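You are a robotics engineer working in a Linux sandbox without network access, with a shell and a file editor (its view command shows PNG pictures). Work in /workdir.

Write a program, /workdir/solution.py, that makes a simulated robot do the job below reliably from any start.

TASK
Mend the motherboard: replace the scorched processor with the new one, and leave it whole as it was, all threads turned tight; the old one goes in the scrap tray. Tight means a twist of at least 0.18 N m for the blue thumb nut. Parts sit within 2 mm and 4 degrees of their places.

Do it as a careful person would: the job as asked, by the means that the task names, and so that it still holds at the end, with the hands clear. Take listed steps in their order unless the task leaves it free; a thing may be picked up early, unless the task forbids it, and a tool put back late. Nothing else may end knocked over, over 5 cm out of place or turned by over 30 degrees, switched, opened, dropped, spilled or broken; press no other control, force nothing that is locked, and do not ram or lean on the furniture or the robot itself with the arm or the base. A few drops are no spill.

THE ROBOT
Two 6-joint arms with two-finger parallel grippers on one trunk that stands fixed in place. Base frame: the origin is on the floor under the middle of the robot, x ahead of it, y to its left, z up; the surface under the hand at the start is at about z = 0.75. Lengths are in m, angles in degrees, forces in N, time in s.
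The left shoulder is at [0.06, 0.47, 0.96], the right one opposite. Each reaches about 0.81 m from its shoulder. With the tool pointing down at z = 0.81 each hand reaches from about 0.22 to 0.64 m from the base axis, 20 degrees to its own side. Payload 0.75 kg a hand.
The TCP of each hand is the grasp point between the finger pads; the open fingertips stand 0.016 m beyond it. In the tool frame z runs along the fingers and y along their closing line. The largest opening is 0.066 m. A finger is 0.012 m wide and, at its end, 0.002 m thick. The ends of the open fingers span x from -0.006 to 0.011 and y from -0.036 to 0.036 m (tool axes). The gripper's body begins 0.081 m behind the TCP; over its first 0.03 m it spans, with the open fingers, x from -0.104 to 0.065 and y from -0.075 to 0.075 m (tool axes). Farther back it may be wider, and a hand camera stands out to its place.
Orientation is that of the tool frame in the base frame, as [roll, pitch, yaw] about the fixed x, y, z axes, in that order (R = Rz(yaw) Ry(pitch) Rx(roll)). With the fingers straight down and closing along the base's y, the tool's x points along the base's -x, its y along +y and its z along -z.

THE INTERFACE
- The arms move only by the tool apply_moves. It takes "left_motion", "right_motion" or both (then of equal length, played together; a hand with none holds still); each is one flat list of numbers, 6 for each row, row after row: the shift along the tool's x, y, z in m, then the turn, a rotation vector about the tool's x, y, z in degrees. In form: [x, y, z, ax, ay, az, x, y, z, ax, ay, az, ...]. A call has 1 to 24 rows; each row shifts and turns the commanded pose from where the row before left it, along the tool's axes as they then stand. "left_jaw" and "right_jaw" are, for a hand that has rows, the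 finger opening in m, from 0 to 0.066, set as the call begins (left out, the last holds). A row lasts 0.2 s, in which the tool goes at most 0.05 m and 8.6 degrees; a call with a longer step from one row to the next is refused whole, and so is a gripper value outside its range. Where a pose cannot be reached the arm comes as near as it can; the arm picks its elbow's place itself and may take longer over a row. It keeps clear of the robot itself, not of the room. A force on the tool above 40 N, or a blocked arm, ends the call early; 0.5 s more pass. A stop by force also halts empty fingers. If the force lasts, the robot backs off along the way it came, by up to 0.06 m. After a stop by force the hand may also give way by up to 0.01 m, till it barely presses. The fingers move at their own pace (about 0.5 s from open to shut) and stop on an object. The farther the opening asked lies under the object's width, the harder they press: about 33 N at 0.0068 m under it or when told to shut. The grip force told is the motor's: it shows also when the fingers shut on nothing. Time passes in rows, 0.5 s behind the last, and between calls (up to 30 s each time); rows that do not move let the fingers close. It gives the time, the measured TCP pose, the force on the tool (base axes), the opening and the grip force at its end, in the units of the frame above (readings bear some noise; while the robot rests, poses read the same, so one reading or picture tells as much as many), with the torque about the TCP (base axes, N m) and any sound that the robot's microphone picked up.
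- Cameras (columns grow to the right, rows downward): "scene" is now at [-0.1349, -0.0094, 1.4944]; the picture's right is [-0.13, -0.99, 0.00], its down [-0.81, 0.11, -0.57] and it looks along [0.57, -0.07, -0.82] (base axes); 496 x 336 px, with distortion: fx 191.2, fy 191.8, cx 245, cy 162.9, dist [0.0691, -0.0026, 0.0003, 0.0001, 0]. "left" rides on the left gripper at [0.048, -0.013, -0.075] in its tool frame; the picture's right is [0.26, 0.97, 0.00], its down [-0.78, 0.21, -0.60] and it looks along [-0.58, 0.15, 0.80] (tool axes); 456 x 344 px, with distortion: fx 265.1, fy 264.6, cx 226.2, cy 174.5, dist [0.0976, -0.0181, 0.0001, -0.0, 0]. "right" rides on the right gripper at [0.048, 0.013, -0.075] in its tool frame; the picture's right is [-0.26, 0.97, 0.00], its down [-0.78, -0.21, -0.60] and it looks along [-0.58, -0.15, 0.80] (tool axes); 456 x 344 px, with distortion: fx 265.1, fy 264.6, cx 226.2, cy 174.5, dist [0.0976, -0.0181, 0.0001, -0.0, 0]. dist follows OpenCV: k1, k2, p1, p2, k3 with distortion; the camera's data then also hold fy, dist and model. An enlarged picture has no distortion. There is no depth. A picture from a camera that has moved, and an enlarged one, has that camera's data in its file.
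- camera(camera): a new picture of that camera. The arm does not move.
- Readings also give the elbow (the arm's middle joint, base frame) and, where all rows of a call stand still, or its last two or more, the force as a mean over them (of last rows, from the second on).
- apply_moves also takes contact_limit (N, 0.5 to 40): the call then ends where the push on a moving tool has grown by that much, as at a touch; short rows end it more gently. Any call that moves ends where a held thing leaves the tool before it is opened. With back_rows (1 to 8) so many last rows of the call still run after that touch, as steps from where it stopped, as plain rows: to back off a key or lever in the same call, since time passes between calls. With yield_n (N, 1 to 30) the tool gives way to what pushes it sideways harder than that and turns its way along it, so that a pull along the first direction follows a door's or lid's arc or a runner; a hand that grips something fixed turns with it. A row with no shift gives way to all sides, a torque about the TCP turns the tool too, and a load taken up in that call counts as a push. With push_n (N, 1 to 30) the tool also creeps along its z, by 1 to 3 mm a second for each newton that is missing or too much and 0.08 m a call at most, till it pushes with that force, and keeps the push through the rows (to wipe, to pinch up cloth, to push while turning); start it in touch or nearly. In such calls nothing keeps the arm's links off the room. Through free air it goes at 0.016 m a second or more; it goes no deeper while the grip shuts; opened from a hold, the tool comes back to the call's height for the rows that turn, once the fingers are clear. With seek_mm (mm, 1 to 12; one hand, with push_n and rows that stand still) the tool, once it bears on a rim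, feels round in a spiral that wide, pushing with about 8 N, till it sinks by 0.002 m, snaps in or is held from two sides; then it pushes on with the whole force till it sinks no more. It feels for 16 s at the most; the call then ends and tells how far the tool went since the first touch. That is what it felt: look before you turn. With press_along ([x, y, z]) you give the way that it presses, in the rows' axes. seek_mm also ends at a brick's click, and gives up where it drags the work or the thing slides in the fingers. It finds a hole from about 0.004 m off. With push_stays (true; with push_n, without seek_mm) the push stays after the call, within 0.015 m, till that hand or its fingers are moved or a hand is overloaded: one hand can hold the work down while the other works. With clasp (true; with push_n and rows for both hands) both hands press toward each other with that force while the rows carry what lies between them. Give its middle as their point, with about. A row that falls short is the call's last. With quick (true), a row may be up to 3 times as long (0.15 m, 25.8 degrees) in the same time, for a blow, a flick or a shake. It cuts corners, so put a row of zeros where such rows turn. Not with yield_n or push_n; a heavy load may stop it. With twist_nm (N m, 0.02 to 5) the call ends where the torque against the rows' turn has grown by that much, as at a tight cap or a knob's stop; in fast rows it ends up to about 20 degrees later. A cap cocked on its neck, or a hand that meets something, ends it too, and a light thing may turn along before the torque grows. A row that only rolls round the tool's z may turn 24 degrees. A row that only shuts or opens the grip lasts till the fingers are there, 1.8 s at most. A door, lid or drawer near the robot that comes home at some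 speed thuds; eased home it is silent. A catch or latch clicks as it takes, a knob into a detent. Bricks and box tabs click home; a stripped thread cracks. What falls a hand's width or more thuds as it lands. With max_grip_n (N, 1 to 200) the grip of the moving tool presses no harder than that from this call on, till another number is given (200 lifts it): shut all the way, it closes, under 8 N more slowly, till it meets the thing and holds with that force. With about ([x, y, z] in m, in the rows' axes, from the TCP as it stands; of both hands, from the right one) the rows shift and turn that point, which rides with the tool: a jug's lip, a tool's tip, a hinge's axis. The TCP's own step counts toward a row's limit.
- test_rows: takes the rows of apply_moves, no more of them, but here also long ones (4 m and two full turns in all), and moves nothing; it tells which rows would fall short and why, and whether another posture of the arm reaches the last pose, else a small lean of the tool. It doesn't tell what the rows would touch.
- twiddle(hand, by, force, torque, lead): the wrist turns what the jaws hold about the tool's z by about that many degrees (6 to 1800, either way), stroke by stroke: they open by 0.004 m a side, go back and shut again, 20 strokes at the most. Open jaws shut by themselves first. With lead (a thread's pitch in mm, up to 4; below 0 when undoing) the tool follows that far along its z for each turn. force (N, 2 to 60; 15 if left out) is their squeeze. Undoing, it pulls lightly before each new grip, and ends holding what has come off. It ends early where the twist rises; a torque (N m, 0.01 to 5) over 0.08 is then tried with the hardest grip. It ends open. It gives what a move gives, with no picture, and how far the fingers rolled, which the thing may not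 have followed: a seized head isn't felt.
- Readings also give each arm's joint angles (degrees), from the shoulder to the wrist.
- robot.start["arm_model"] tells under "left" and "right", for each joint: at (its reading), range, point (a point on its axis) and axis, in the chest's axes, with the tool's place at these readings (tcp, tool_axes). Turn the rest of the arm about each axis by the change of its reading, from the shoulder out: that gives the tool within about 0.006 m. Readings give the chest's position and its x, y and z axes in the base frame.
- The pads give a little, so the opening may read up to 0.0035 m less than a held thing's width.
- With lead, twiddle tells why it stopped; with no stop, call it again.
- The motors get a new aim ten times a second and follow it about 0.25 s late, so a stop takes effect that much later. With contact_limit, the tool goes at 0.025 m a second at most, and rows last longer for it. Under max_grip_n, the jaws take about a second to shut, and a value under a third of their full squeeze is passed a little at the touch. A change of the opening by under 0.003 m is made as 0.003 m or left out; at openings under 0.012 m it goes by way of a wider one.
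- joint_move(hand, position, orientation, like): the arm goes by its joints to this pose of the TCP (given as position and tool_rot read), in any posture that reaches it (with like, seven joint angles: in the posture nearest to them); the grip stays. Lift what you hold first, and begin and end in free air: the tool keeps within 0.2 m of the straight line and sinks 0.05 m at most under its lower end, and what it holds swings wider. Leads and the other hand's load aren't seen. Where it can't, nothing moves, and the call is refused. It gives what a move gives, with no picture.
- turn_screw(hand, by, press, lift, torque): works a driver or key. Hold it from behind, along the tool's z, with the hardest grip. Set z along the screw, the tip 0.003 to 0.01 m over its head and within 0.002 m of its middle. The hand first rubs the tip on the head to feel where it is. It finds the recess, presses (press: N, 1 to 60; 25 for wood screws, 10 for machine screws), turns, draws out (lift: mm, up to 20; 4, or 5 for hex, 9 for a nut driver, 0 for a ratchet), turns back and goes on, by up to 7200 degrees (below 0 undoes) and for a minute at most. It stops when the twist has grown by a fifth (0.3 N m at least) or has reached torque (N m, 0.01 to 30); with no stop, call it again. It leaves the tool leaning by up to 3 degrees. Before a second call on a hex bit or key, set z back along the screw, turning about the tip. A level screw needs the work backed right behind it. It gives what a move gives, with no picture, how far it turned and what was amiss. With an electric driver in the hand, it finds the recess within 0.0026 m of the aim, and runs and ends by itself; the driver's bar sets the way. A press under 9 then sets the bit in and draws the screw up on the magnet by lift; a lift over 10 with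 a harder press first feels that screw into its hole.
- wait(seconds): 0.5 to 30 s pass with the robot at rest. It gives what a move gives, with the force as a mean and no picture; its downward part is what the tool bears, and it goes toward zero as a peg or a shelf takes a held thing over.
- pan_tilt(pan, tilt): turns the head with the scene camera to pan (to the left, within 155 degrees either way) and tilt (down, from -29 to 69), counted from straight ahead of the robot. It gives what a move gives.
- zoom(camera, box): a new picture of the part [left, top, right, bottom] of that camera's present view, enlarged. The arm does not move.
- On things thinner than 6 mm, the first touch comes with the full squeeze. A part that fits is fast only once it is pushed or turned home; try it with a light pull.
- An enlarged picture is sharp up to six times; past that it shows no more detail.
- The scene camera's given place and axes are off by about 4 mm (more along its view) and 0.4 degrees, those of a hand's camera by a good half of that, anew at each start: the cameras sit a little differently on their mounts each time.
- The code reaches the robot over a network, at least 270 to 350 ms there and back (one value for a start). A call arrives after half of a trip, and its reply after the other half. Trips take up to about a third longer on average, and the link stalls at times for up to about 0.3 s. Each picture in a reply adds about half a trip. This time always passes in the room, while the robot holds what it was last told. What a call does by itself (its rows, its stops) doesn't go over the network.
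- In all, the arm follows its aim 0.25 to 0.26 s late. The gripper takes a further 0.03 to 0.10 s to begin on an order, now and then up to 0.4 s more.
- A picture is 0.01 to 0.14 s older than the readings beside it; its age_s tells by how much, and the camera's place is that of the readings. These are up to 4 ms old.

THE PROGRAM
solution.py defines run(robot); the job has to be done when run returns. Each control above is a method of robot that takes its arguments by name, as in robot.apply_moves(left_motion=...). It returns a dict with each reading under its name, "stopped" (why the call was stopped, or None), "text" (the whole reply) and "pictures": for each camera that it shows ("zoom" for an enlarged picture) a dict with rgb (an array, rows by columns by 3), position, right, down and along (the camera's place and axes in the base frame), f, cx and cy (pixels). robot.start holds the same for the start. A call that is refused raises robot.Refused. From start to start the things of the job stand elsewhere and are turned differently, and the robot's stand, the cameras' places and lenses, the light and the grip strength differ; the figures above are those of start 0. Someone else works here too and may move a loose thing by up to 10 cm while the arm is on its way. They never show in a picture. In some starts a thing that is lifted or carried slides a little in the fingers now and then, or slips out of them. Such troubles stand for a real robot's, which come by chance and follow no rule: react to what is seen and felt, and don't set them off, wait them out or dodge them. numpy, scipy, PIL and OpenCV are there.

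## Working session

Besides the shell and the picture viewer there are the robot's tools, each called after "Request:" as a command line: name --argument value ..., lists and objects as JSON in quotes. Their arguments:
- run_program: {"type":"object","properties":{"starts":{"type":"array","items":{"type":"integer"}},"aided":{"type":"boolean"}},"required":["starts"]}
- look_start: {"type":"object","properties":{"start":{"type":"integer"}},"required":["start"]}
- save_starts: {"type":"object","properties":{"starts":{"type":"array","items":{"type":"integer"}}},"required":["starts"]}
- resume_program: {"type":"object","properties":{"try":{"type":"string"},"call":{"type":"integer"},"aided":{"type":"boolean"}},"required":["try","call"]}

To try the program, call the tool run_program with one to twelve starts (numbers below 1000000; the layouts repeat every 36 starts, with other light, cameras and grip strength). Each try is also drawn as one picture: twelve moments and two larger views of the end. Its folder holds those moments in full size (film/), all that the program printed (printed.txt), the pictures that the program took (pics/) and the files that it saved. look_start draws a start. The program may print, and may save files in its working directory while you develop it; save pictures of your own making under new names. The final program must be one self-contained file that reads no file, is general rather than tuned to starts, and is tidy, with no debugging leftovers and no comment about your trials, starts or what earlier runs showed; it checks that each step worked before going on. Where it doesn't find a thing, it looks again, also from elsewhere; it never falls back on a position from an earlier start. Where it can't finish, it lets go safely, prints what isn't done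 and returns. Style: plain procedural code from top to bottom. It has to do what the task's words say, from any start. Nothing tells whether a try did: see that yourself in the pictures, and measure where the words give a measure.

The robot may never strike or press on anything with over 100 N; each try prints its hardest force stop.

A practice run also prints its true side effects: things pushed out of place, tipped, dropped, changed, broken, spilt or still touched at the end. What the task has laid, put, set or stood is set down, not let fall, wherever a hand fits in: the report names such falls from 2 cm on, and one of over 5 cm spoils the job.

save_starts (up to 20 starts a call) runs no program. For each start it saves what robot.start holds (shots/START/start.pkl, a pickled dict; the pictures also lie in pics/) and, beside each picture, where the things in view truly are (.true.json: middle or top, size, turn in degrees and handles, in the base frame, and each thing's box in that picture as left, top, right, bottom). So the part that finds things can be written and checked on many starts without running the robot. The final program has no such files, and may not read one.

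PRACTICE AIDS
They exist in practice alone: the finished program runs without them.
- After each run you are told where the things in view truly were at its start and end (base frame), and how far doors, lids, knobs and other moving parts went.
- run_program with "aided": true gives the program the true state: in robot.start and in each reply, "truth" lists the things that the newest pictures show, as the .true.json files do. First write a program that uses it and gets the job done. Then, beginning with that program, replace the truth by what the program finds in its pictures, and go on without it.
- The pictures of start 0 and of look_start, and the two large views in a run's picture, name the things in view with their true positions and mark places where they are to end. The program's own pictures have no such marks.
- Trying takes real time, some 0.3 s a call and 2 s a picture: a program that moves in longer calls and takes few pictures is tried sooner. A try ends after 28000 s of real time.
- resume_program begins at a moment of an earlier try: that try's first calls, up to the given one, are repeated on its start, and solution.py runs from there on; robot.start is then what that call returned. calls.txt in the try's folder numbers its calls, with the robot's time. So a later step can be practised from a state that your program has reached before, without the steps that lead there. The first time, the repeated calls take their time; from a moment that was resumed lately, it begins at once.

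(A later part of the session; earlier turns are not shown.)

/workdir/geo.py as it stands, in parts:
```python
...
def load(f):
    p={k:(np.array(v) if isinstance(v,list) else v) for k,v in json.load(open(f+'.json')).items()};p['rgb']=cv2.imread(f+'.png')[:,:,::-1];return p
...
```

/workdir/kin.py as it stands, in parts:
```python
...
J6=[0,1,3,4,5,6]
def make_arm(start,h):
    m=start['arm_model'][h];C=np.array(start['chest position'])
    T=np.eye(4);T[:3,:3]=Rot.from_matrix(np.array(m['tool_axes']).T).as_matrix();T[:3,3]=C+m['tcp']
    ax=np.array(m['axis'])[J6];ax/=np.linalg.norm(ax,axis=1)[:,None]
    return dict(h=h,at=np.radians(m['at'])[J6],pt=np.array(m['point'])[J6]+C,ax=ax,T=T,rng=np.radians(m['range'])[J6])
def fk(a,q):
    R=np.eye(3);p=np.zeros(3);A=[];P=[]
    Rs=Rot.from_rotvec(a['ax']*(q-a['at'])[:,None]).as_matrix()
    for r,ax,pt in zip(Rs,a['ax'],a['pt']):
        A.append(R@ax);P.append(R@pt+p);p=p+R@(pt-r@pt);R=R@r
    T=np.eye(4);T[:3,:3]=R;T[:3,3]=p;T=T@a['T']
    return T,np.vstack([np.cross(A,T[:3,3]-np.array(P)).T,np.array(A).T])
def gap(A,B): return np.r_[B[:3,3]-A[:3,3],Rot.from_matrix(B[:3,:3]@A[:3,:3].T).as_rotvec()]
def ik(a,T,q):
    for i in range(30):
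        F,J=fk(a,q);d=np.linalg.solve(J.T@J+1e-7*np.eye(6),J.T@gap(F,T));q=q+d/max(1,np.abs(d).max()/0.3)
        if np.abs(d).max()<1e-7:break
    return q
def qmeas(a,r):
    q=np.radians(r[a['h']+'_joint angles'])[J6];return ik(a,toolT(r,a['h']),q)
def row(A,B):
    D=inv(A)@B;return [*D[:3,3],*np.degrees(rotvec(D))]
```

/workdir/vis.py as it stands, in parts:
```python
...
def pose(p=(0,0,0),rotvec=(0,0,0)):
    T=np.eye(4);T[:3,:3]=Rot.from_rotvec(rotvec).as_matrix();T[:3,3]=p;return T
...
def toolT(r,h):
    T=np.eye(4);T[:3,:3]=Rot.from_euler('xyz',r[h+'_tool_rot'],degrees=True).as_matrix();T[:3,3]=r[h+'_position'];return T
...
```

```bash
cd /workdir; cat $(ls -d runs/*start33 | tail -1)/printed.txt
```

```text
ramp 0.2 [ 0.16  0.57  0.69 -0.17  0.17  0.08] [-1.43  4.22 -8.11] [-0.59 -0.4   1.03 -0.26  1.41  0.01] 
ramp 0.4 [0.22 0.56 0.71 0.11 0.14 0.09] [-0.45  4.82 -7.22] [ 0.44 -0.05  2.22  0.04  2.26 -0.07] 
ramp 0.6 [0.52 0.82 0.6  0.65 0.31 0.31] [-2.26  3.72 -8.24] [-0.05  1.42  4.33 -0.11  3.34 -0.01] 
ramp 0.8 [0.51 0.95 0.27 0.73 0.56 0.4 ] [-0.17  4.9  -6.95] [-0.33  0.66  2.22 -0.25  1.91 -0.03] 
ramp 1.0 [0.95 1.08 0.31 0.75 0.54 0.63] [-1.46  3.97 -7.47] [ 0.07  0.72  3.52 -0.11  3.19 -0.01] 
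ramp 1.2 [ 1.09  1.35 -0.06  1.    0.81  1.24] [-0.95  3.93 -7.3 ] [-0.24  1.76  4.7  -0.18  3.59 -0.03] 
ramp 1.4 [ 1.25  1.46 -0.24  1.3   1.    1.26] [-0.83  3.88 -6.52] [-0.14  0.84  2.81 -0.21  2.41 -0.03] 
ramp 1.2 [ 1.28  1.45 -0.22  1.3   0.99  1.3 ] [-3.25  2.13 -7.4 ] [ 0.62  0.34  2.62  0.11  2.47 -0.01] 
ramp 1.0 [ 1.19  1.55 -0.36  1.08  0.97  1.23] [-3.76  1.27 -8.57] [-0.36  1.32  3.08 -0.05  2.3   0.  ] 
ramp 0.8 [ 0.92  1.68 -0.75  1.    1.32  0.97] [-3.47  1.3  -8.65] [0.5  2.25 4.87 0.22 3.51 0.04] 
ramp 0.6 [ 0.69  1.65 -0.52  0.9   0.77  0.86] [ -2.96   0.62 -10.54] [ 0.29 -1.17 -2.1   0.26 -1.29  0.02] 
ramp 0.4 [ 0.39  1.65 -0.46  0.89  0.72  0.56] [ -2.85   0.92 -11.72] [-0.   -1.73 -2.83  0.16 -1.79  0.01] 
ramp 0.2 [ 0.34  1.71 -0.6   0.23  0.78  0.19] [ -2.63   0.92 -12.51] [ 0.11 -1.18 -2.44  0.18 -1.66  0.06] 
ramp 0.0 [ 0.13  1.73 -0.43  0.22  0.6   0.08] [ -3.2   0.7 -14.4] [ 0.21 -0.13 -1.43  0.21 -1.36  0.03] 
ramp -0.2 [-0.14  1.71 -0.37 -0.    0.51 -0.06] [ -2.66   1.17 -15.39] [ 0.06 -0.38 -2.22  0.15 -1.92  0.06] 
ramp -0.4 [-0.18  1.61  0.23 -0.43  0.03 -0.13] [ -3.81   1.33 -18.49] [-0.48 -1.44 -4.84 -0.14 -3.87  0.04] 
ramp -0.6 [-0.4   1.57  0.64 -0.58 -0.33 -0.33] [ -4.15   1.78 -21.09] [-0.12 -0.97 -5.23  0.06 -4.48  0.01] 
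ramp -0.8 [-0.7   1.58  0.64 -0.59 -0.34 -0.53] [ -3.98   2.02 -22.09] [ 0.17  0.46 -2.19  0.18 -2.43  0.01] 
ramp -1.0 [-0.81  1.42  0.9  -0.98 -0.77 -0.67] [ -3.81   1.45 -22.8 ] [ 0.35 -1.25 -5.38  0.25 -4.48  0.02] 
ramp -1.2 [-1.13  1.3   1.02 -1.05 -0.84 -0.77] [ -3.42   2.07 -23.2 ] [-0.06  0.97 -2.31  0.06 -2.84 -0.01] 
ramp -1.4 [-1.17  1.16  0.98 -1.44 -0.86 -1.25] [ -3.82   1.18 -22.51] [ 0.84 -0.87 -4.49  0.34 -3.81  0.02] 
ramp -1.2 [-1.13  1.06  1.12 -1.16 -1.06 -1.15] [ -2.72   1.77 -21.4 ] [ 0.35 -0.12 -3.42 -0.06 -3.28 -0.03] 
ramp -1.0 [-1.15  0.96  1.35 -1.07 -0.98 -1.19] [ -1.51   4.25 -20.7 ] [-0.04  1.91  0.13 -0.09 -1.01 -0.01] 
ramp -0.8 [-0.83  1.06  1.18 -1.14 -0.83 -0.95] [ -1.58   3.92 -19.89] [ 0.21 -1.05 -5.23 -0.06 -4.4  -0.05] 
ramp -0.6 [-0.74  0.94  1.03 -0.76 -0.36 -0.84] [ -1.65   4.78 -16.99] [-0.25  0.39 -0.74 -0.2  -0.85 -0.03] 
ramp -0.4 [-0.4   0.95  1.04 -0.62 -0.53 -0.51] [ -2.11   3.53 -16.29] [ 0.01  0.58 -0.37 -0.11 -0.72 -0.05] 
ramp -0.2 [-0.29  0.9   1.08 -0.47 -0.53 -0.43] [ -1.26   4.27 -15.09] [-0.21  1.44  1.2  -0.16  0.23 -0.03] 
ramp 0.0 [ 0.01  0.92  1.04 -0.47 -0.51 -0.22] [ -1.4   3.9 -14.2] [-0.51  0.21 -0.48 -0.31 -0.54 -0.05] 
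ramp 0.2 [ 0.    0.89  0.97  0.13 -0.32  0.17] [ -1.03   4.52 -12.71] [-0.02  2.01  3.47 -0.11  2.19 -0.03] 
ramp 0.4 [0.38 1.03 0.07 0.28 0.43 0.44] [-1.45  2.62 -8.52] [ 0.54  2.06  4.72  0.09  3.42 -0.01] 
ramp 0.6 [ 0.43  1.18 -0.26  0.35  0.68  0.47] [ 0.34  3.52 -7.34] [ 0.24  1.1   3.78 -0.1   3.07 -0.04] 
dith 0.0 [-0.1   1.13  0.45 -0.15  0.27 -0.1 ] [ -1.7   4.3 -13.2] [0.35 2.11 3.5  0.11 2.18 0.04] 
dith 0.1 [ 0.09  1.16  0.43 -0.02 -0.03 -0.02] [ -1.67   2.81 -12.95] [ 0.08  0.24  0.22 -0.02  0.01  0.03] 
dith 0.2 [ 0.08  1.2   0.72  0.01  0.07 -0.04] [ -1.73   4.82 -14.31] [-0.06  2.48  2.85 -0.07  1.32 -0.01] 
dith 0.1 [-0.02  1.18  0.06 -0.02  0.32 -0.03] [ -0.67   3.21 -11.25] [ 0.11  0.13 -0.05 -0.05 -0.08 -0.03] 
dith 0.0 [-0.03  1.25 -0.04 -0.16  0.5  -0.12] [ -1.5   3.  -11.8] [-0.41  2.34  4.04 -0.24  2.58  0.02] 
dith -0.1 [-0.22  1.11  0.63  0.03 -0.25 -0.34] [ -1.63   2.99 -14.35] [ 0.4  -1.4  -2.98  0.27 -2.    0.02] 
dith -0.2 [-0.28  1.12  0.83 -0.18 -0.37 -0.47] [ -1.96   3.37 -15.89] [ 0.29 -0.67 -3.36 -0.01 -2.93 -0.01] 
dith 0.0 [-0.05  1.09 -0.07 -0.17  0.55 -0.14] [ -1.2   3.  -10.1] [-0.04  1.43  3.38 -0.05  2.5   0.01] 
dith2 0.1 [ 0.03  1.7  -0.06  0.07  0.28 -0.09] [ -1.37   2.71 -15.55] [-0.11 -0.11 -1.64 -0.08 -1.49 -0.01] 
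dith2 0.2 [0.11 1.74 0.22 0.1  0.24 0.08] [ -1.73   3.82 -16.91] [-0.08  1.    0.04 -0.1  -0.57  0.03] 
dith2 0.1 [ 0.02  1.71  0.19  0.16  0.21 -0.03] [ -2.07   3.31 -16.95] [-0.2   0.68 -0.74 -0.04 -1.07  0.04] 
dith2 0.0 [-0.12  1.52  0.52 -0.06  0.02 -0.13] [ -1.8   4.2 -17.3] [-0.26  1.98  1.47 -0.14  0.27  0.02] 
dith2 -0.1 [-0.11  1.46  0.4  -0.15 -0.   -0.2 ] [ -2.23   2.99 -16.55] [-0.27  0.28 -0.57 -0.19 -0.62 -0.01] 
dith2 -0.2 [-0.21  1.2   0.38 -0.31  0.14 -0.38] [ -2.16   3.17 -14.39] [-0.23  0.58 -0.27  0.07 -0.54 -0.02] 
dith2 0.0 [-0.05  1.33  0.75  0.07 -0.17 -0.18] [ -2.7   3.5 -16.6] [ 0.16 -0.1  -1.64  0.09 -1.44  0.03] 
```

```bash
cd /workdir; cat > t3.py <<'E'
from kin import *
import pickle
np.set_printoptions(precision=2,suppress=True,linewidth=200)
log=pickle.load(open('runs/006_start33/log.pkl','rb'))
st=pickle.load(open('shots/33/start.pkl','rb'));a=make_arm(st,'left')
for qs,r in log[:32]:
    q=np.array(r['left_joint angles'])[J6];g=gap(fk(a,np.radians(q))[0],toolT(r,'left'))
    print(np.degrees(qs[-1]),q,g[:3]*1000,np.degrees(g[3:]),r['left_ft_force'])
E
python3 t3.py
```

```text
[49.59 45.73 51.55  0.24 82.95 49.55] [49.5 46.  52.5 -0.1 82.9 49.4] [-0.23 -0.25 -0.64] [ 0.07  0.01 -0.03] [-2.7, 4.8, 2.1]
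[49.79 45.93 51.35  0.44 83.15 49.75] [49.6 46.  52.5  0.2 82.9 49.4] [ 0.18  0.04 -0.64] [ 0.07 -0.01  0.03] [-7.6, 7.9, 1.8]
[49.99 46.13 51.15  0.64 83.35 49.95] [49.9 46.3 52.5  0.7 83.  49.7] [ 0.3  -0.27  0.31] [-0.03 -0.04 -0.04] [-11.8, 14.3, -0.5]
[50.19 46.33 50.95  0.84 83.55 50.15] [49.9 46.4 52.1  0.8 83.2 49.7] [ 0.    0.22 -0.39] [0.11 0.04 0.04] [-5.3, 7.4, 0.3]
[50.39 46.53 50.75  1.04 83.75 50.35] [50.3 46.6 52.1  0.8 83.2 50. ] [-0.26 -0.06  0.13] [ 0.05  0.02 -0.06] [-9.8, 11.8, 1.2]
[50.59 46.73 50.55  1.24 83.95 50.55] [50.5 46.8 51.8  1.  83.5 50.6] [ 0.19 -0.04 -0.22] [0.   0.05 0.02] [-11.9, 15.4, -0.8]
[50.79 46.93 50.35  1.44 84.15 50.75] [50.7 47.  51.5  1.3 83.8 50.6] [0.51 0.19 0.02] [-0.06 -0.01  0.08] [-7.0, 9.2, 0.4]
[50.59 46.73 50.55  1.24 83.95 50.55] [50.7 47.  51.5  1.3 83.8 50.6] [ 0.21 -0.01  0.02] [-0.06 -0.01  0.08] [-8.4, 8.7, 1.3]
[50.39 46.53 50.75  1.04 83.75 50.35] [50.6 47.1 51.4  1.1 83.8 50.6] [ 0.36 -0.14  0.19] [-0.09 -0.05  0.01] [-7.2, 9.9, -0.8]
[50.19 46.33 50.95  0.84 83.55 50.15] [50.3 47.2 51.1  1.1 84.  50.3] [ 0.25 -0.02  0.41] [ 0.02 -0.06  0.01] [-13.0, 14.3, -1.8]
[49.99 46.13 51.15  0.64 83.35 49.95] [50.1 47.2 51.3  0.9 83.5 50.3] [ 0.26 -0.1   0.5 ] [-0.07 -0.02 -0.07] [4.8, -6.7, 1.5]
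[49.79 45.93 51.35  0.44 83.15 49.75] [49.8 47.2 51.3  0.9 83.5 50. ] [ 0.25 -0.04  0.2 ] [-0.06 -0.02 -0.07] [6.5, -7.8, 2.0]
[49.59 45.73 51.55  0.24 82.95 49.55] [49.7 47.2 51.3  0.3 83.4 49.5] [ 0.   -0.14  0.33] [ 0.05 -0.01  0.01] [6.1, -7.7, 1.2]
[49.39 45.53 51.75  0.04 82.75 49.35] [49.5 47.1 51.5  0.3 83.2 49.4] [ 0.04  0.01 -0.59] [0.13 0.05 0.01] [4.1, -5.5, -0.8]
[49.19 45.33 51.95 -0.16 82.55 49.15] [49.2 47.1 51.5  0.1 83.2 49.2] [-0.08 -0.22 -0.69] [ 0.1  -0.    0.04] [6.7, -8.1, -0.6]
[48.99 45.13 52.15 -0.36 82.35 48.95] [49.2 47.1 52.  -0.4 82.8 49.2] [ 0.01 -0.11 -0.32] [0.   0.01 0.01] [14.4, -15.4, -0.1]
[48.79 44.93 52.35 -0.56 82.15 48.75] [49.  47.1 52.4 -0.5 82.4 49. ] [0.22 0.24 0.04] [ 0.04 -0.03  0.03] [16.0, -18.0, -1.5]
[48.59 44.73 52.55 -0.76 81.95 48.55] [48.7 47.1 52.4 -0.6 82.4 48.8] [-0.    0.02 -0.06] [-0.02  0.04  0.04] [7.7, -9.2, -2.8]
[48.39 44.53 52.75 -0.96 81.75 48.35] [48.6 46.8 52.9 -1.  81.9 48.7] [ 0.43 -0.41 -0.18] [-0.05  0.03  0.02] [15.5, -18.4, -1.0]
[48.19 44.33 52.95 -1.16 81.55 48.15] [48.3 46.8 52.9 -1.  81.9 48.5] [ 0.69 -0.03  0.32] [-0.05 -0.07  0.12] [9.3, -10.1, -4.1]
[47.99 44.13 53.15 -1.36 81.35 47.95] [48.2 46.6 52.9 -1.4 81.8 48.1] [ 0.11 -0.3  -0.01] [ 0.01  0.01 -0.02] [12.6, -16.2, -1.1]
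[48.19 44.33 52.95 -1.16 81.55 48.15] [48.2 46.6 52.9 -1.1 81.7 48.1] [-0.25 -0.46  0.22] [-0.02 -0.05  0.04] [10.7, -12.7, -2.3]
[48.39 44.53 52.75 -0.96 81.75 48.35] [48.2 46.5 53.  -1.1 81.8 48.1] [-0.63 -0.13 -0.44] [0.01 0.09 0.04] [2.6, -2.7, -4.5]
[48.59 44.73 52.55 -0.76 81.95 48.55] [48.6 46.5 53.1 -1.1 81.8 48.4] [ 0.41  0.11 -0.04] [0.03 0.03 0.04] [15.6, -17.9, -1.2]
[48.79 44.93 52.35 -0.56 82.15 48.75] [48.7 46.4 52.8 -0.7 82.4 48.5] [ 0.49  0.38 -0.55] [0.04 0.01 0.06] [3.7, -3.4, -1.2]
[48.99 45.13 52.15 -0.36 82.35 48.95] [49.  46.4 52.8 -0.5 82.2 48.8] [ 0.21  0.36 -0.72] [ 0.12 -0.    0.03] [2.1, -2.3, -1.7]
[49.19 45.33 51.95 -0.16 82.55 49.15] [49.1 46.4 52.8 -0.4 82.3 48.9] [ 0.22  0.05 -0.43] [ 0.01 -0.04  0.02] [-1.6, 2.5, -2.8]
[49.39 45.53 51.75  0.04 82.75 49.35] [49.4 46.4 52.8 -0.4 82.3 49.1] [ 0.2  -0.07 -0.43] [ 0.01 -0.04  0.02] [2.8, -1.7, -0.7]
[49.59 45.73 51.55  0.24 82.95 49.55] [49.4 46.4 52.7  0.2 82.4 49.5] [ 0.02  0.34 -0.34] [0.09 0.02 0.03] [-8.1, 9.6, -2.3]
[49.79 45.93 51.35  0.44 83.15 49.75] [49.8 46.5 52.   0.3 83.  49.8] [0.21 0.13 0.3 ] [0.05 0.05 0.01] [-12.9, 13.8, -1.6]
[49.99 46.13 51.15  0.64 83.35 49.95] [49.8 46.6 51.6  0.4 83.4 49.8] [ 0.07 -0.21 -0.51] [0.03 0.01 0.  ] [-10.9, 12.4, 0.0]
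[49.39 45.53 51.75  0.04 82.75 49.35] [49.3 46.6 52.3 -0.1 82.9 49.3] [ 0.11  0.21 -0.1 ] [ 0.07  0.05 -0.03] [-8.7, 9.0, -2.5]
```

```bash
cd /workdir; cat > solution.py <<'E'
import sys;sys.path.insert(0,'/workdir')
from kin import *
import pickle
def run(robot):
    np.set_printoptions(precision=2,suppress=True,linewidth=200)
    a=make_arm(robot.start,'left')
    log=[]
    P=[0.40,0.05,0.87]
    r=robot.joint_move(hand='right',position=[0.25,-0.55,1.05],orientation=[180,0,180])
    r=robot.joint_move(hand='left',position=P,orientation=[180,0,180])
    cmd=T0=pose(P,[0,np.pi,0])
    q0=ik(a,cmd,qmeas(a,r))
    def go(Ts,tag,**k):
        nonlocal cmd
        rows=[]
        for T in Ts:
            rows+=row(cmd,T);cmd=T
        r=robot.apply_moves(left_motion=[float(x) for x in rows],**k)
        q=qmeas(a,r);g=gap(cmd,toolT(r,'left'))
        print(tag,r['time_s'],gap(T0,cmd)[:3]*1000,np.degrees(q-ik(a,cmd,q)),g[:3]*1000,np.degrees(g[3:]),r['left_ft_force'],r['stopped'] or '')
        log.append((Ts,r))
    rng=np.random.default_rng(0)
    for n,v in [(3,[0,0,.02,0,0,0]),(8,[0,0,.02,0,0,0]),(3,[.004,.003,.02,0,0,.03]),(8,[.004,.003,.02,0,0,.03])]:
        v=np.array(v)
        for i in range(7):
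            T=pose(rng.uniform(-.001,.001,3)*(i>2))@T0
            def off(s):
                U=T@pose((0,0,0),v[3:]*s);U[:3,3]+=v[:3]*s;return U
            go([off(.5),off(1),off(1)]+[off(s) for s in np.linspace(1,0,n+1)[1:]],f'rep{n}')
    for i in range(4): go([cmd],'zero')
    for i in range(14): go([pose([0,0,-0.001])@cmd],'down')
    for i in range(10): go([pose([0.0003,0.0003,0])@cmd],'tang')
    for i in range(12): go([pose([-0.0003,0.0003,0])@cmd],'in')
    for i in range(16): go([pose([0.0003,-0.0003,0])@cmd],'out')
    pickle.dump(log,open('log.pkl','wb'))
    print(' '*2500)
E
```

```text
(no output)
```

Request:
run_program --starts '[33]' --aided true

```text
start 33: the program ran to its end; ended at 131 s after 86 calls; force stops 0; side effects: none; picture: runs/007_start33/film.png
truly, at the start (base frame, m): returned motherboard middle [0.399, 0.124, 0.772], turned -108.0 degrees; new processor middle [0.356, 0.32, 0.759], turned -148.0 degrees; heat sink middle [0.404, 0.122, 0.797], turned -108.0 degrees; blue thumb nut middle [0.425, 0.185, 0.794], turned -108.0 degrees; blue thumb nut middle [0.384, 0.06, 0.794], turned -108.0 degrees; scrap tray top [0.443, -0.138, 0.754], turned -106.0 degrees; scrap tray middle [0.443, -0.138, 0.761], turned -106.0 degrees; processor holder middle [0.399, 0.344, 0.76], turned -92.0 degrees; processor change leaflet middle [0.678, 0.062, 0.883], turned -82.0 degrees
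truly, at the end (base frame, m): returned motherboard middle [0.399, 0.124, 0.772], turned -108.0 degrees; new processor middle [0.356, 0.32, 0.759], turned -148.0 degrees; heat sink middle [0.404, 0.122, 0.797], turned -108.0 degrees; blue thumb nut middle [0.425, 0.185, 0.794], turned -108.0 degrees; blue thumb nut middle [0.384, 0.06, 0.794], turned -108.0 degrees; scrap tray top [0.443, -0.138, 0.754], turned -106.0 degrees; scrap tray middle [0.443, -0.138, 0.761], turned -106.0 degrees; processor change leaflet middle [0.678, 0.062, 0.883], turned -82.0 degrees; processor holder middle [0.399, 0.344, 0.76], turned -92.0 degrees; folded yellow t-shirt middle [0.577, -0.426, 0.779], turned -89.0 degrees
```

```bash
cd /workdir; cat $(ls -d runs/*start33 | tail -1)/printed.txt | tr -s ' '
```

```text
rep3 6.2 [0. 0. 0.] [ 0.05 0.55 -0.07 -0.06 0.38 -0.24] [-1.4 1.3 -4.8] [ 0.7 0.5 -0.3] [2.4, -2.6, 3.6] 
rep3 8.2 [0. 0. 0.] [ 0.05 0.5 0.1 -0.06 0.26 -0.24] [-1.6 1.5 -5.2] [ 0.7 0.5 -0.3] [1.8, -3.1, 4.0] 
rep3 10.2 [0. 0. 0.] [ 0.05 0.52 0.19 -0.06 0.14 -0.24] [-1.6 1.6 -5.9] [ 0.7 0.5 -0.3] [2.5, -3.0, 5.0] 
rep3 12.2 [ 0.87 0.63 -0.99] [ 0.1 0.61 -0.14 0.01 0.32 -0.2 ] [-1.67 0.47 -5.01] [ 0.6 0.5 -0.3] [1.6, -2.2, 4.2] 
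rep3 14.2 [ 0.71 -0.93 0.46] [ 0.01 0.61 -0.32 -0.07 0.42 -0.17] [-0.51 0.83 -4.16] [ 0.6 0.4 -0.2] [0.5, -1.7, 4.0] 
rep3 16.2 [-0.65 0.73 0.08] [-0.03 1.16 -0.18 0. 0.44 -0.23] [-1.45 2.17 -9.98] [ 1.1 0.9 -0.21] [4.7, -6.2, 2.8] 
rep3 18.2 [-0.4 -0.15 -0.94] [-0.03 0.84 0.02 -0.11 0.22 -0.21] [-0.9 2.15 -7.96] [ 0.9 0.6 -0.2] [3.6, -5.7, 2.0] 
rep8 21.2 [0. 0. 0.] [ 0.02 0.83 -0.08 -0.04 0.25 -0.17] [-1.2 1.4 -7.4] [ 0.8 0.6 -0.2] [3.0, -4.5, 3.7] 
rep8 24.2 [0. 0. 0.] [ 0.02 0.85 0.17 -0.03 0.13 -0.18] [-1.7 2. -8.8] [ 0.9 0.7 -0.21] [5.0, -6.4, 2.6] 
rep8 27.2 [0. 0. 0.] [ 0.01 0.8 -0.29 -0.04 0.48 -0.18] [-1. 1.3 -6.1] [ 0.8 0.6 -0.2] [2.7, -2.2, 4.0] 
rep8 30.2 [ 0.38 -0.22 -0.73] [ 0.03 0.64 -0.03 -0.06 0.25 -0.16] [-1.18 1.32 -5.87] [ 0.7 0.5 -0.2] [2.1, -2.3, 4.1] 
rep8 33.2 [ 0.44 0.05 -0.38] [ 0.02 0.79 0.18 -0.03 0.17 -0.17] [-1.84 2.05 -8.32] [ 0.9 0.7 -0.21] [4.5, -5.9, 3.4] 
rep8 36.2 [-0.03 0.78 0.87] [ 0.03 1.05 -0.11 -0.01 0.35 -0.08] [-1.67 1.72 -9.27] [ 1. 0.8 -0.11] [5.4, -5.4, 3.2] 
rep8 39.2 [-0.28 0.14 -0.36] [-0.04 0.85 -0.26 -0.04 0.41 -0.13] [-0.62 1.56 -6.64] [ 0.8 0.6 -0.1] [2.4, -2.5, 3.8] 
rep3 41.2 [0. 0. 0.] [-0.14 0.71 0.48 -0.04 -0.19 -0.34] [-0.6 3.1 -9.1] [ 0.8 0.6 -0.2] [4.8, -5.9, 2.8] 
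rep3 43.2 [0. 0. 0.] [-0.18 0.82 -0.02 0.03 0.27 -0.4 ] [-0.1 2.7 -7.6] [ 0.8 0.7 -0.2] [3.5, -4.0, 3.3] 
rep3 45.2 [0. 0. 0.] [-0.07 0.79 -0.16 -0.12 0.31 -0.34] [-0.2 1.9 -6.6] [ 0.8 0.5 -0.3] [3.5, -3.3, 3.1] 
rep3 47.2 [-0.52 0.75 -0.88] [-0.23 0.94 0.05 -0.03 0.15 -0.43] [ 0.32 3.25 -9.12] [ 0.9 0.7 -0.21] [5.0, -5.6, 1.7] 
rep3 49.2 [-0.33 -0.7 -0.1 ] [-0.12 0.72 0.05 -0.12 0.17 -0.29] [-0.07 2.5 -7. ] [ 0.8 0.5 -0.2] [3.4, -2.2, 3.2] 
rep3 51.3 [ 0.59 -0.54 -0.9 ] [-0.12 0.55 0.25 -0.07 -0.09 -0.2 ] [-0.09 2.24 -6.5 ] [ 0.6 0.4 -0.1] [0.5, 0.3, 2.9] 
rep3 53.2 [-0.19 -0.6 -0.82] [-0.1 0.69 0.56 -0.11 -0.17 -0.28] [-1.01 3.3 -9.28] [ 0.9 0.6 -0.2] [4.0, -4.2, 2.5] 
rep8 56.2 [0. 0. 0.] [-0.14 0.75 0.04 -0.05 0.22 -0.43] [-0.2 2.6 -7.2] [ 0.8 0.6 -0.3] [3.6, -4.4, 4.0] 
rep8 59.3 [0. 0. 0.] [-0.08 0.78 0.01 -0.11 0.28 -0.36] [-0.6 2.5 -7.4] [ 0.9 0.6 -0.3] [4.1, -4.2, 3.9] 
rep8 62.3 [0. 0. 0.] [-0.18 0.74 -0.15 0. 0.19 -0.69] [ 0.6 2. -6.2] [ 0.6 0.5 -0.5] [1.7, -2.5, 5.3] 
rep8 65.3 [-0.12 0.91 -0. ] [-0.07 0.97 -0.12 -0.04 0.15 -0.16] [-0.38 1.69 -8.5 ] [ 0.8 0.6 -0.1] [5.3, -4.8, 3.0] 
rep8 68.2 [-0.15 0.24 0.99] [-0.16 0.84 0.22 0.01 -0.13 -0.87] [-0.05 2.46 -8.99] [ 0.7 0.6 -0.7] [3.6, -5.0, 3.6] 
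rep8 71.3 [ 0.9 -0.08 0.52] [-0.12 0.7 -0.09 0.02 0.31 -0.43] [-0.3 2.08 -6.12] [ 0.7 0.6 -0.3] [0.2, 0.9, 2.7] 
rep8 74.3 [-0.01 0.06 0.57] [-0.16 0.9 -0.07 0.01 0.09 -0.96] [ 0.21 2.04 -8.17] [ 0.7 0.6 -0.8] [2.6, -4.8, 3.3] 
zero 75.3 [-0.01 0.06 0.57] [-0.16 0.92 -0.05 0.02 0.06 -0.57] [ 0.21 2.04 -8.37] [ 0.7 0.6 -0.4] [-2.2, 3.0, 1.7] 
zero 76.2 [-0.01 0.06 0.57] [-0.15 0.91 -0.01 0.02 0.01 -0.56] [ 0.11 2.04 -8.57] [ 0.7 0.6 -0.4] [-2.0, 2.1, 2.2] 
zero 77.3 [-0.01 0.06 0.57] [-0.16 0.85 0.14 0.02 -0.06 -0.57] [ 0.01 2.34 -8.67] [ 0.7 0.6 -0.4] [-2.1, 2.7, 0.9] 
zero 78.3 [-0.01 0.06 0.57] [-0.17 0.97 -0.08 0.03 0.17 -0.48] [ 0.01 2.34 -8.77] [ 0.8 0.7 -0.3] [-6.7, 9.5, -0.4] 
down 79.3 [-0.01 0.06 -0.43] [-0.17 0.92 -0.17 0.03 0.31 -0.48] [ 0.01 2.34 -7.77] [ 0.8 0.7 -0.3] [-4.5, 6.8, 1.3] 
down 80.3 [-0.01 0.06 -1.43] [-0.15 0.85 -0.17 0.03 0.39 -0.46] [-0.19 2.34 -7.07] [ 0.8 0.7 -0.3] [-2.7, 2.6, 3.2] 
down 81.3 [-0.01 0.06 -2.43] [-0.16 0.96 -0.3 0.05 0.53 -0.47] [-0.29 2.44 -7.57] [ 0.9 0.8 -0.31] [-4.9, 6.2, 2.0] 
down 82.3 [-0.01 0.06 -3.43] [-0.11 1.06 -0.41 -0.03 0.49 -0.41] [-0.09 1.94 -7.87] [ 0.9 0.7 -0.31] [-0.2, 0.9, 3.5] 
down 83.3 [-0.01 0.06 -4.43] [-0.14 0.94 -0.31 0. 0.15 -0.44] [ 0.61 1.34 -7.27] [ 0.6 0.5 -0.3] [4.0, -4.0, 3.7] 
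down 84.3 [-0.01 0.06 -5.43] [-0.15 1. -0.37 0.08 0.21 -0.47] [ 0.41 1.24 -7.57] [ 0.6 0.6 -0.3] [3.5, -4.3, 2.9] 
down 85.3 [-0.01 0.06 -6.43] [-0.14 0.91 -0.18 0.08 0.11 -0.47] [ 0.11 1.54 -7.67] [ 0.6 0.6 -0.3] [3.1, -4.4, 2.7] 
down 86.3 [-0.01 0.06 -7.43] [-0.11 0.91 -0.34 0.02 0.35 -0.42] [ 0.01 1.54 -6.87] [ 0.7 0.6 -0.3] [0.4, 0.6, 3.5] 
down 87.3 [-0.01 0.06 -8.43] [-0.13 0.78 -0.09 0.01 0.09 -0.43] [ 0.11 1.74 -6.87] [ 0.6 0.5 -0.3] [3.4, -3.2, 3.4] 
down 88.3 [-0.01 0.06 -9.43] [-0.14 0.74 0.06 0.08 0.05 -0.47] [-0.29 2.04 -7.27] [ 0.6 0.6 -0.3] [1.9, -2.5, 2.8] 
down 89.3 [ -0.01 0.06 -10.43] [-0.11 0.73 -0.07 0.01 0.13 -0.41] [-0.09 1.74 -6.47] [ 0.6 0.5 -0.3] [1.4, -1.7, 4.4] 
down 90.3 [ -0.01 0.06 -11.43] [-0.13 0.7 -0.08 0.07 0.08 -0.45] [ 0.01 1.54 -6.17] [ 0.5 0.5 -0.3] [-0.7, 0.6, 3.6] 
down 91.3 [ -0.01 0.06 -12.43] [-0.1 0.73 -0.19 0.01 0.23 -0.4 ] [-0.09 1.54 -5.97] [ 0.6 0.5 -0.3] [-1.0, 1.8, 3.5] 
down 92.3 [ -0.01 0.06 -13.43] [-0.04 0.67 0.24 0.01 -0.12 -0.34] [-0.99 1.74 -7.47] [ 0.6 0.5 -0.3] [2.3, -3.0, 4.1] 
tang 93.3 [ 0.29 0.36 -13.43] [ 0.01 0.67 0.3 0.01 -0.18 -0.29] [-1.39 1.54 -7.77] [ 0.6 0.5 -0.3] [2.3, -3.5, 2.9] 
tang 94.3 [ 0.59 0.66 -13.43] [ 0.06 0.66 0.36 0.01 -0.23 -0.25] [-1.79 1.34 -7.97] [ 0.6 0.5 -0.3] [-1.7, 3.1, 1.9] 
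tang 95.3 [ 0.89 0.96 -13.43] [ 0.09 0.7 0.33 0.01 -0.25 -0.21] [-1.99 1.04 -8.27] [ 0.6 0.5 -0.3] [-0.7, 1.6, 2.7] 
tang 96.3 [ 1.19 1.26 -13.43] [ 0.14 0.69 0.39 0.01 -0.3 -0.17] [-2.39 0.84 -8.47] [ 0.6 0.5 -0.3] [-0.5, 1.0, 2.2] 
tang 97.3 [ 1.49 1.56 -13.43] [ 0.18 0.83 0.17 0.02 -0.08 -0.13] [-2.69 0.54 -8.67] [ 0.7 0.6 -0.3] [-0.4, 0.9, 1.5] 
tang 98.3 [ 1.79 1.86 -13.43] [ 0.22 0.82 0.22 0.02 -0.11 -0.08] [-3.09 0.34 -8.77] [ 0.7 0.6 -0.3] [-0.5, -1.1, 3.0] 
tang 99.3 [ 2.09 2.16 -13.43] [ 0.26 0.76 0.33 0.02 -0.16 -0.05] [-3.49 0.34 -8.77] [ 0.7 0.6 -0.3] [-0.1, -0.6, 2.0] 
tang 100.5 [ 2.39 2.46 -13.43] [ 0.3 0.76 0.36 0.02 -0.2 -0.01] [-3.79 0.14 -8.97] [ 0.7 0.6 -0.3] [-2.1, 1.1, 1.8] 
tang 101.5 [ 2.69 2.76 -13.43] [ 0.22 0.87 0.18 0.02 -0.13 -0.09] [-2.99 0.24 -9.07] [ 0.7 0.6 -0.3] [-3.5, 4.1, 0.6] 
tang 102.5 [ 2.99 3.06 -13.43] [ 0.22 0.88 0.15 0.02 -0.11 -0.09] [-2.89 0.24 -9.07] [ 0.7 0.6 -0.3] [-3.4, 3.7, 1.4] 
in 103.5 [ 2.69 3.36 -13.43] [ 0.21 0.99 -0.02 0.02 -0.04 -0.1 ] [-2.59 -0.06 -9.17] [ 0.7 0.6 -0.3] [-3.9, 3.3, 0.3] 
in 104.5 [ 2.39 3.66 -13.43] [ 0.2 1.08 -0.17 0.02 0.01 -0.11] [-2.29 -0.26 -9.27] [ 0.7 0.6 -0.3] [1.1, -2.2, 1.5] 
in 105.5 [ 2.09 3.96 -13.43] [ 0.16 1.14 -0.07 0.03 -0.01 -0.15] [ -2.39 0.34 -10.37] [ 0.8 0.7 -0.3] [5.9, -7.0, 1.0] 
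in 106.5 [ 1.79 4.26 -13.43] [ 0.15 1.29 -0.3 0.04 0.22 -0.17] [ -2.29 0.34 -10.57] [ 0.9 0.8 -0.31] [5.8, -6.9, 1.7] 
in 107.5 [ 1.49 4.56 -13.43] [ 0.12 1.39 -0.29 -0.02 0.18 -0.18] [ -1.99 0.74 -11.57] [ 1. 0.8 -0.31] [5.8, -9.0, 0.7] 
in 108.5 [ 1.19 4.86 -13.43] [ 0.09 1.52 -0.5 0.06 0.33 -0.23] [ -1.79 0.54 -11.67] [ 1. 0.9 -0.31] [6.8, -8.2, 1.8] 
in 109.5 [ 0.89 5.16 -13.43] [ 0.12 1.54 -0.27 0.07 0.21 -0.2 ] [ -2.59 0.94 -13.07] [ 1.1 1. -0.31] [7.9, -9.7, 0.1] 
in 110.5 [ 0.59 5.46 -13.43] [ 0.13 1.65 -0.33 0.01 0.24 -0.08] [ -2.49 1.04 -13.77] [ 1.2 1. -0.21] [7.8, -10.8, 1.3] 
in 111.5 [ 0.29 5.76 -13.43] [ 0.12 1.78 -0.47 0.02 0.39 -0.1 ] [ -2.49 1.14 -14.27] [ 1.3 1.1 -0.21] [9.3, -11.1, 0.2] 
in 112.5 [ -0.01 6.06 -13.43] [ 0.14 1.79 -0.17 -0.04 0.16 -0.06] [ -2.89 1.74 -15.87] [ 1.4 1.1 -0.21] [10.6, -10.8, -1.6] 
in 113.5 [ -0.31 6.36 -13.43] [ 0.1 1.82 -0.08 -0.04 0.04 -0.1 ] [ -2.69 2.04 -16.57] [ 1.4 1.1 -0.21] [9.0, -13.2, -0.8] 
in 114.5 [ -0.61 6.66 -13.43] [ 0.09 1.91 -0.06 0.04 -0. -0.14] [ -2.89 2.04 -17.47] [ 1.4 1.2 -0.21] [10.3, -13.4, -0.4] 
out 115.5 [ -0.31 6.36 -13.43] [ 0.09 1.8 0.15 0.04 -0.1 -0.14] [ -3.19 2.44 -17.47] [ 1.4 1.2 -0.21] [11.0, -11.2, -1.8] 
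out 116.5 [ -0.01 6.06 -13.43] [ 0.09 1.69 0.32 0.04 -0.17 -0.13] [ -3.49 2.74 -17.37] [ 1.4 1.2 -0.21] [3.4, -3.7, -3.5] 
out 117.5 [ 0.29 5.76 -13.43] [ 0.1 1.6 0.46 0.04 -0.21 -0.12] [ -3.79 2.94 -17.17] [ 1.4 1.2 -0.21] [-2.3, 1.6, -3.3] 
out 118.5 [ 0.59 5.46 -13.43] [ 0.1 1.52 0.56 0.04 -0.24 -0.12] [ -3.99 3.14 -16.97] [ 1.4 1.2 -0.21] [-2.3, 1.1, -3.0] 
out 119.5 [ 0.89 5.16 -13.43] [ 0.12 1.39 0.76 0.04 -0.31 -0.11] [ -4.39 3.44 -16.77] [ 1.4 1.2 -0.21] [-1.0, 1.9, -2.2] 
out 120.5 [ 1.19 4.86 -13.43] [ 0.12 1.28 0.93 0.04 -0.37 -0.1 ] [ -4.69 3.74 -16.57] [ 1.4 1.2 -0.21] [-4.0, 5.6, -3.5] 
out 121.5 [ 1.49 4.56 -13.43] [ 0.11 1.23 0.8 0.02 -0.33 -0.11] [ -4.19 3.34 -15.47] [ 1.3 1.1 -0.21] [-7.0, 9.0, -2.8] 
out 122.5 [ 1.79 4.26 -13.43] [ 0.14 1.14 0.75 0.01 -0.32 -0.07] [ -4.09 2.84 -14.37] [ 1.2 1. -0.21] [-7.7, 9.2, -1.6] 
out 123.5 [ 2.09 3.96 -13.43] [ 0.13 1.07 0.6 -0.01 -0.24 -0.07] [ -3.59 2.44 -12.97] [ 1.1 0.9 -0.21] [-8.5, 9.9, -0.5] 
out 124.5 [ 2.39 3.66 -13.43] [ 0.12 0.94 0.79 0.06 -0.39 -0.11] [ -3.79 2.54 -12.77] [ 1. 0.9 -0.21] [-8.5, 8.5, -2.2] 
out 125.5 [ 2.69 3.36 -13.43] [ 0.1 0.86 0.8 -0.02 -0.38 -0.1 ] [ -3.39 2.74 -12.07] [ 1. 0.8 -0.21] [-9.5, 10.6, -1.2] 
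out 126.5 [ 2.99 3.06 -13.43] [ 0.08 0.72 1.02 0.05 -0.54 -0.14] [ -3.59 2.94 -11.87] [ 0.9 0.8 -0.21] [-8.8, 10.3, -0.8] 
out 127.5 [ 3.29 2.76 -13.43] [ 0.17 0.62 0.9 -0.03 -0.38 -0.02] [ -3.89 2.34 -10.37] [ 0.9 0.7 -0.21] [-10.1, 11.7, -1.7] 
out 128.5 [ 3.59 2.46 -13.43] [ 0.17 0.53 1.05 -0.03 -0.44 -0.03] [ -4.09 2.64 -10.27] [ 0.9 0.7 -0.21] [-9.8, 10.9, -0.5] 
out 129.5 [ 3.89 2.16 -13.43] [ 0.17 0.46 1.17 -0.03 -0.49 -0.02] [ -4.29 2.84 -10.17] [ 0.9 0.7 -0.21] [-9.2, 11.0, -0.6] 
out 130.5 [ 4.19 1.86 -13.43] [ 0.11 0.38 1.11 0.02 -0.57 -0.1 ] [-3.49 2.54 -9.17] [ 0.7 0.6 -0.2] [-11.4, 13.2, -0.4] 
 
```

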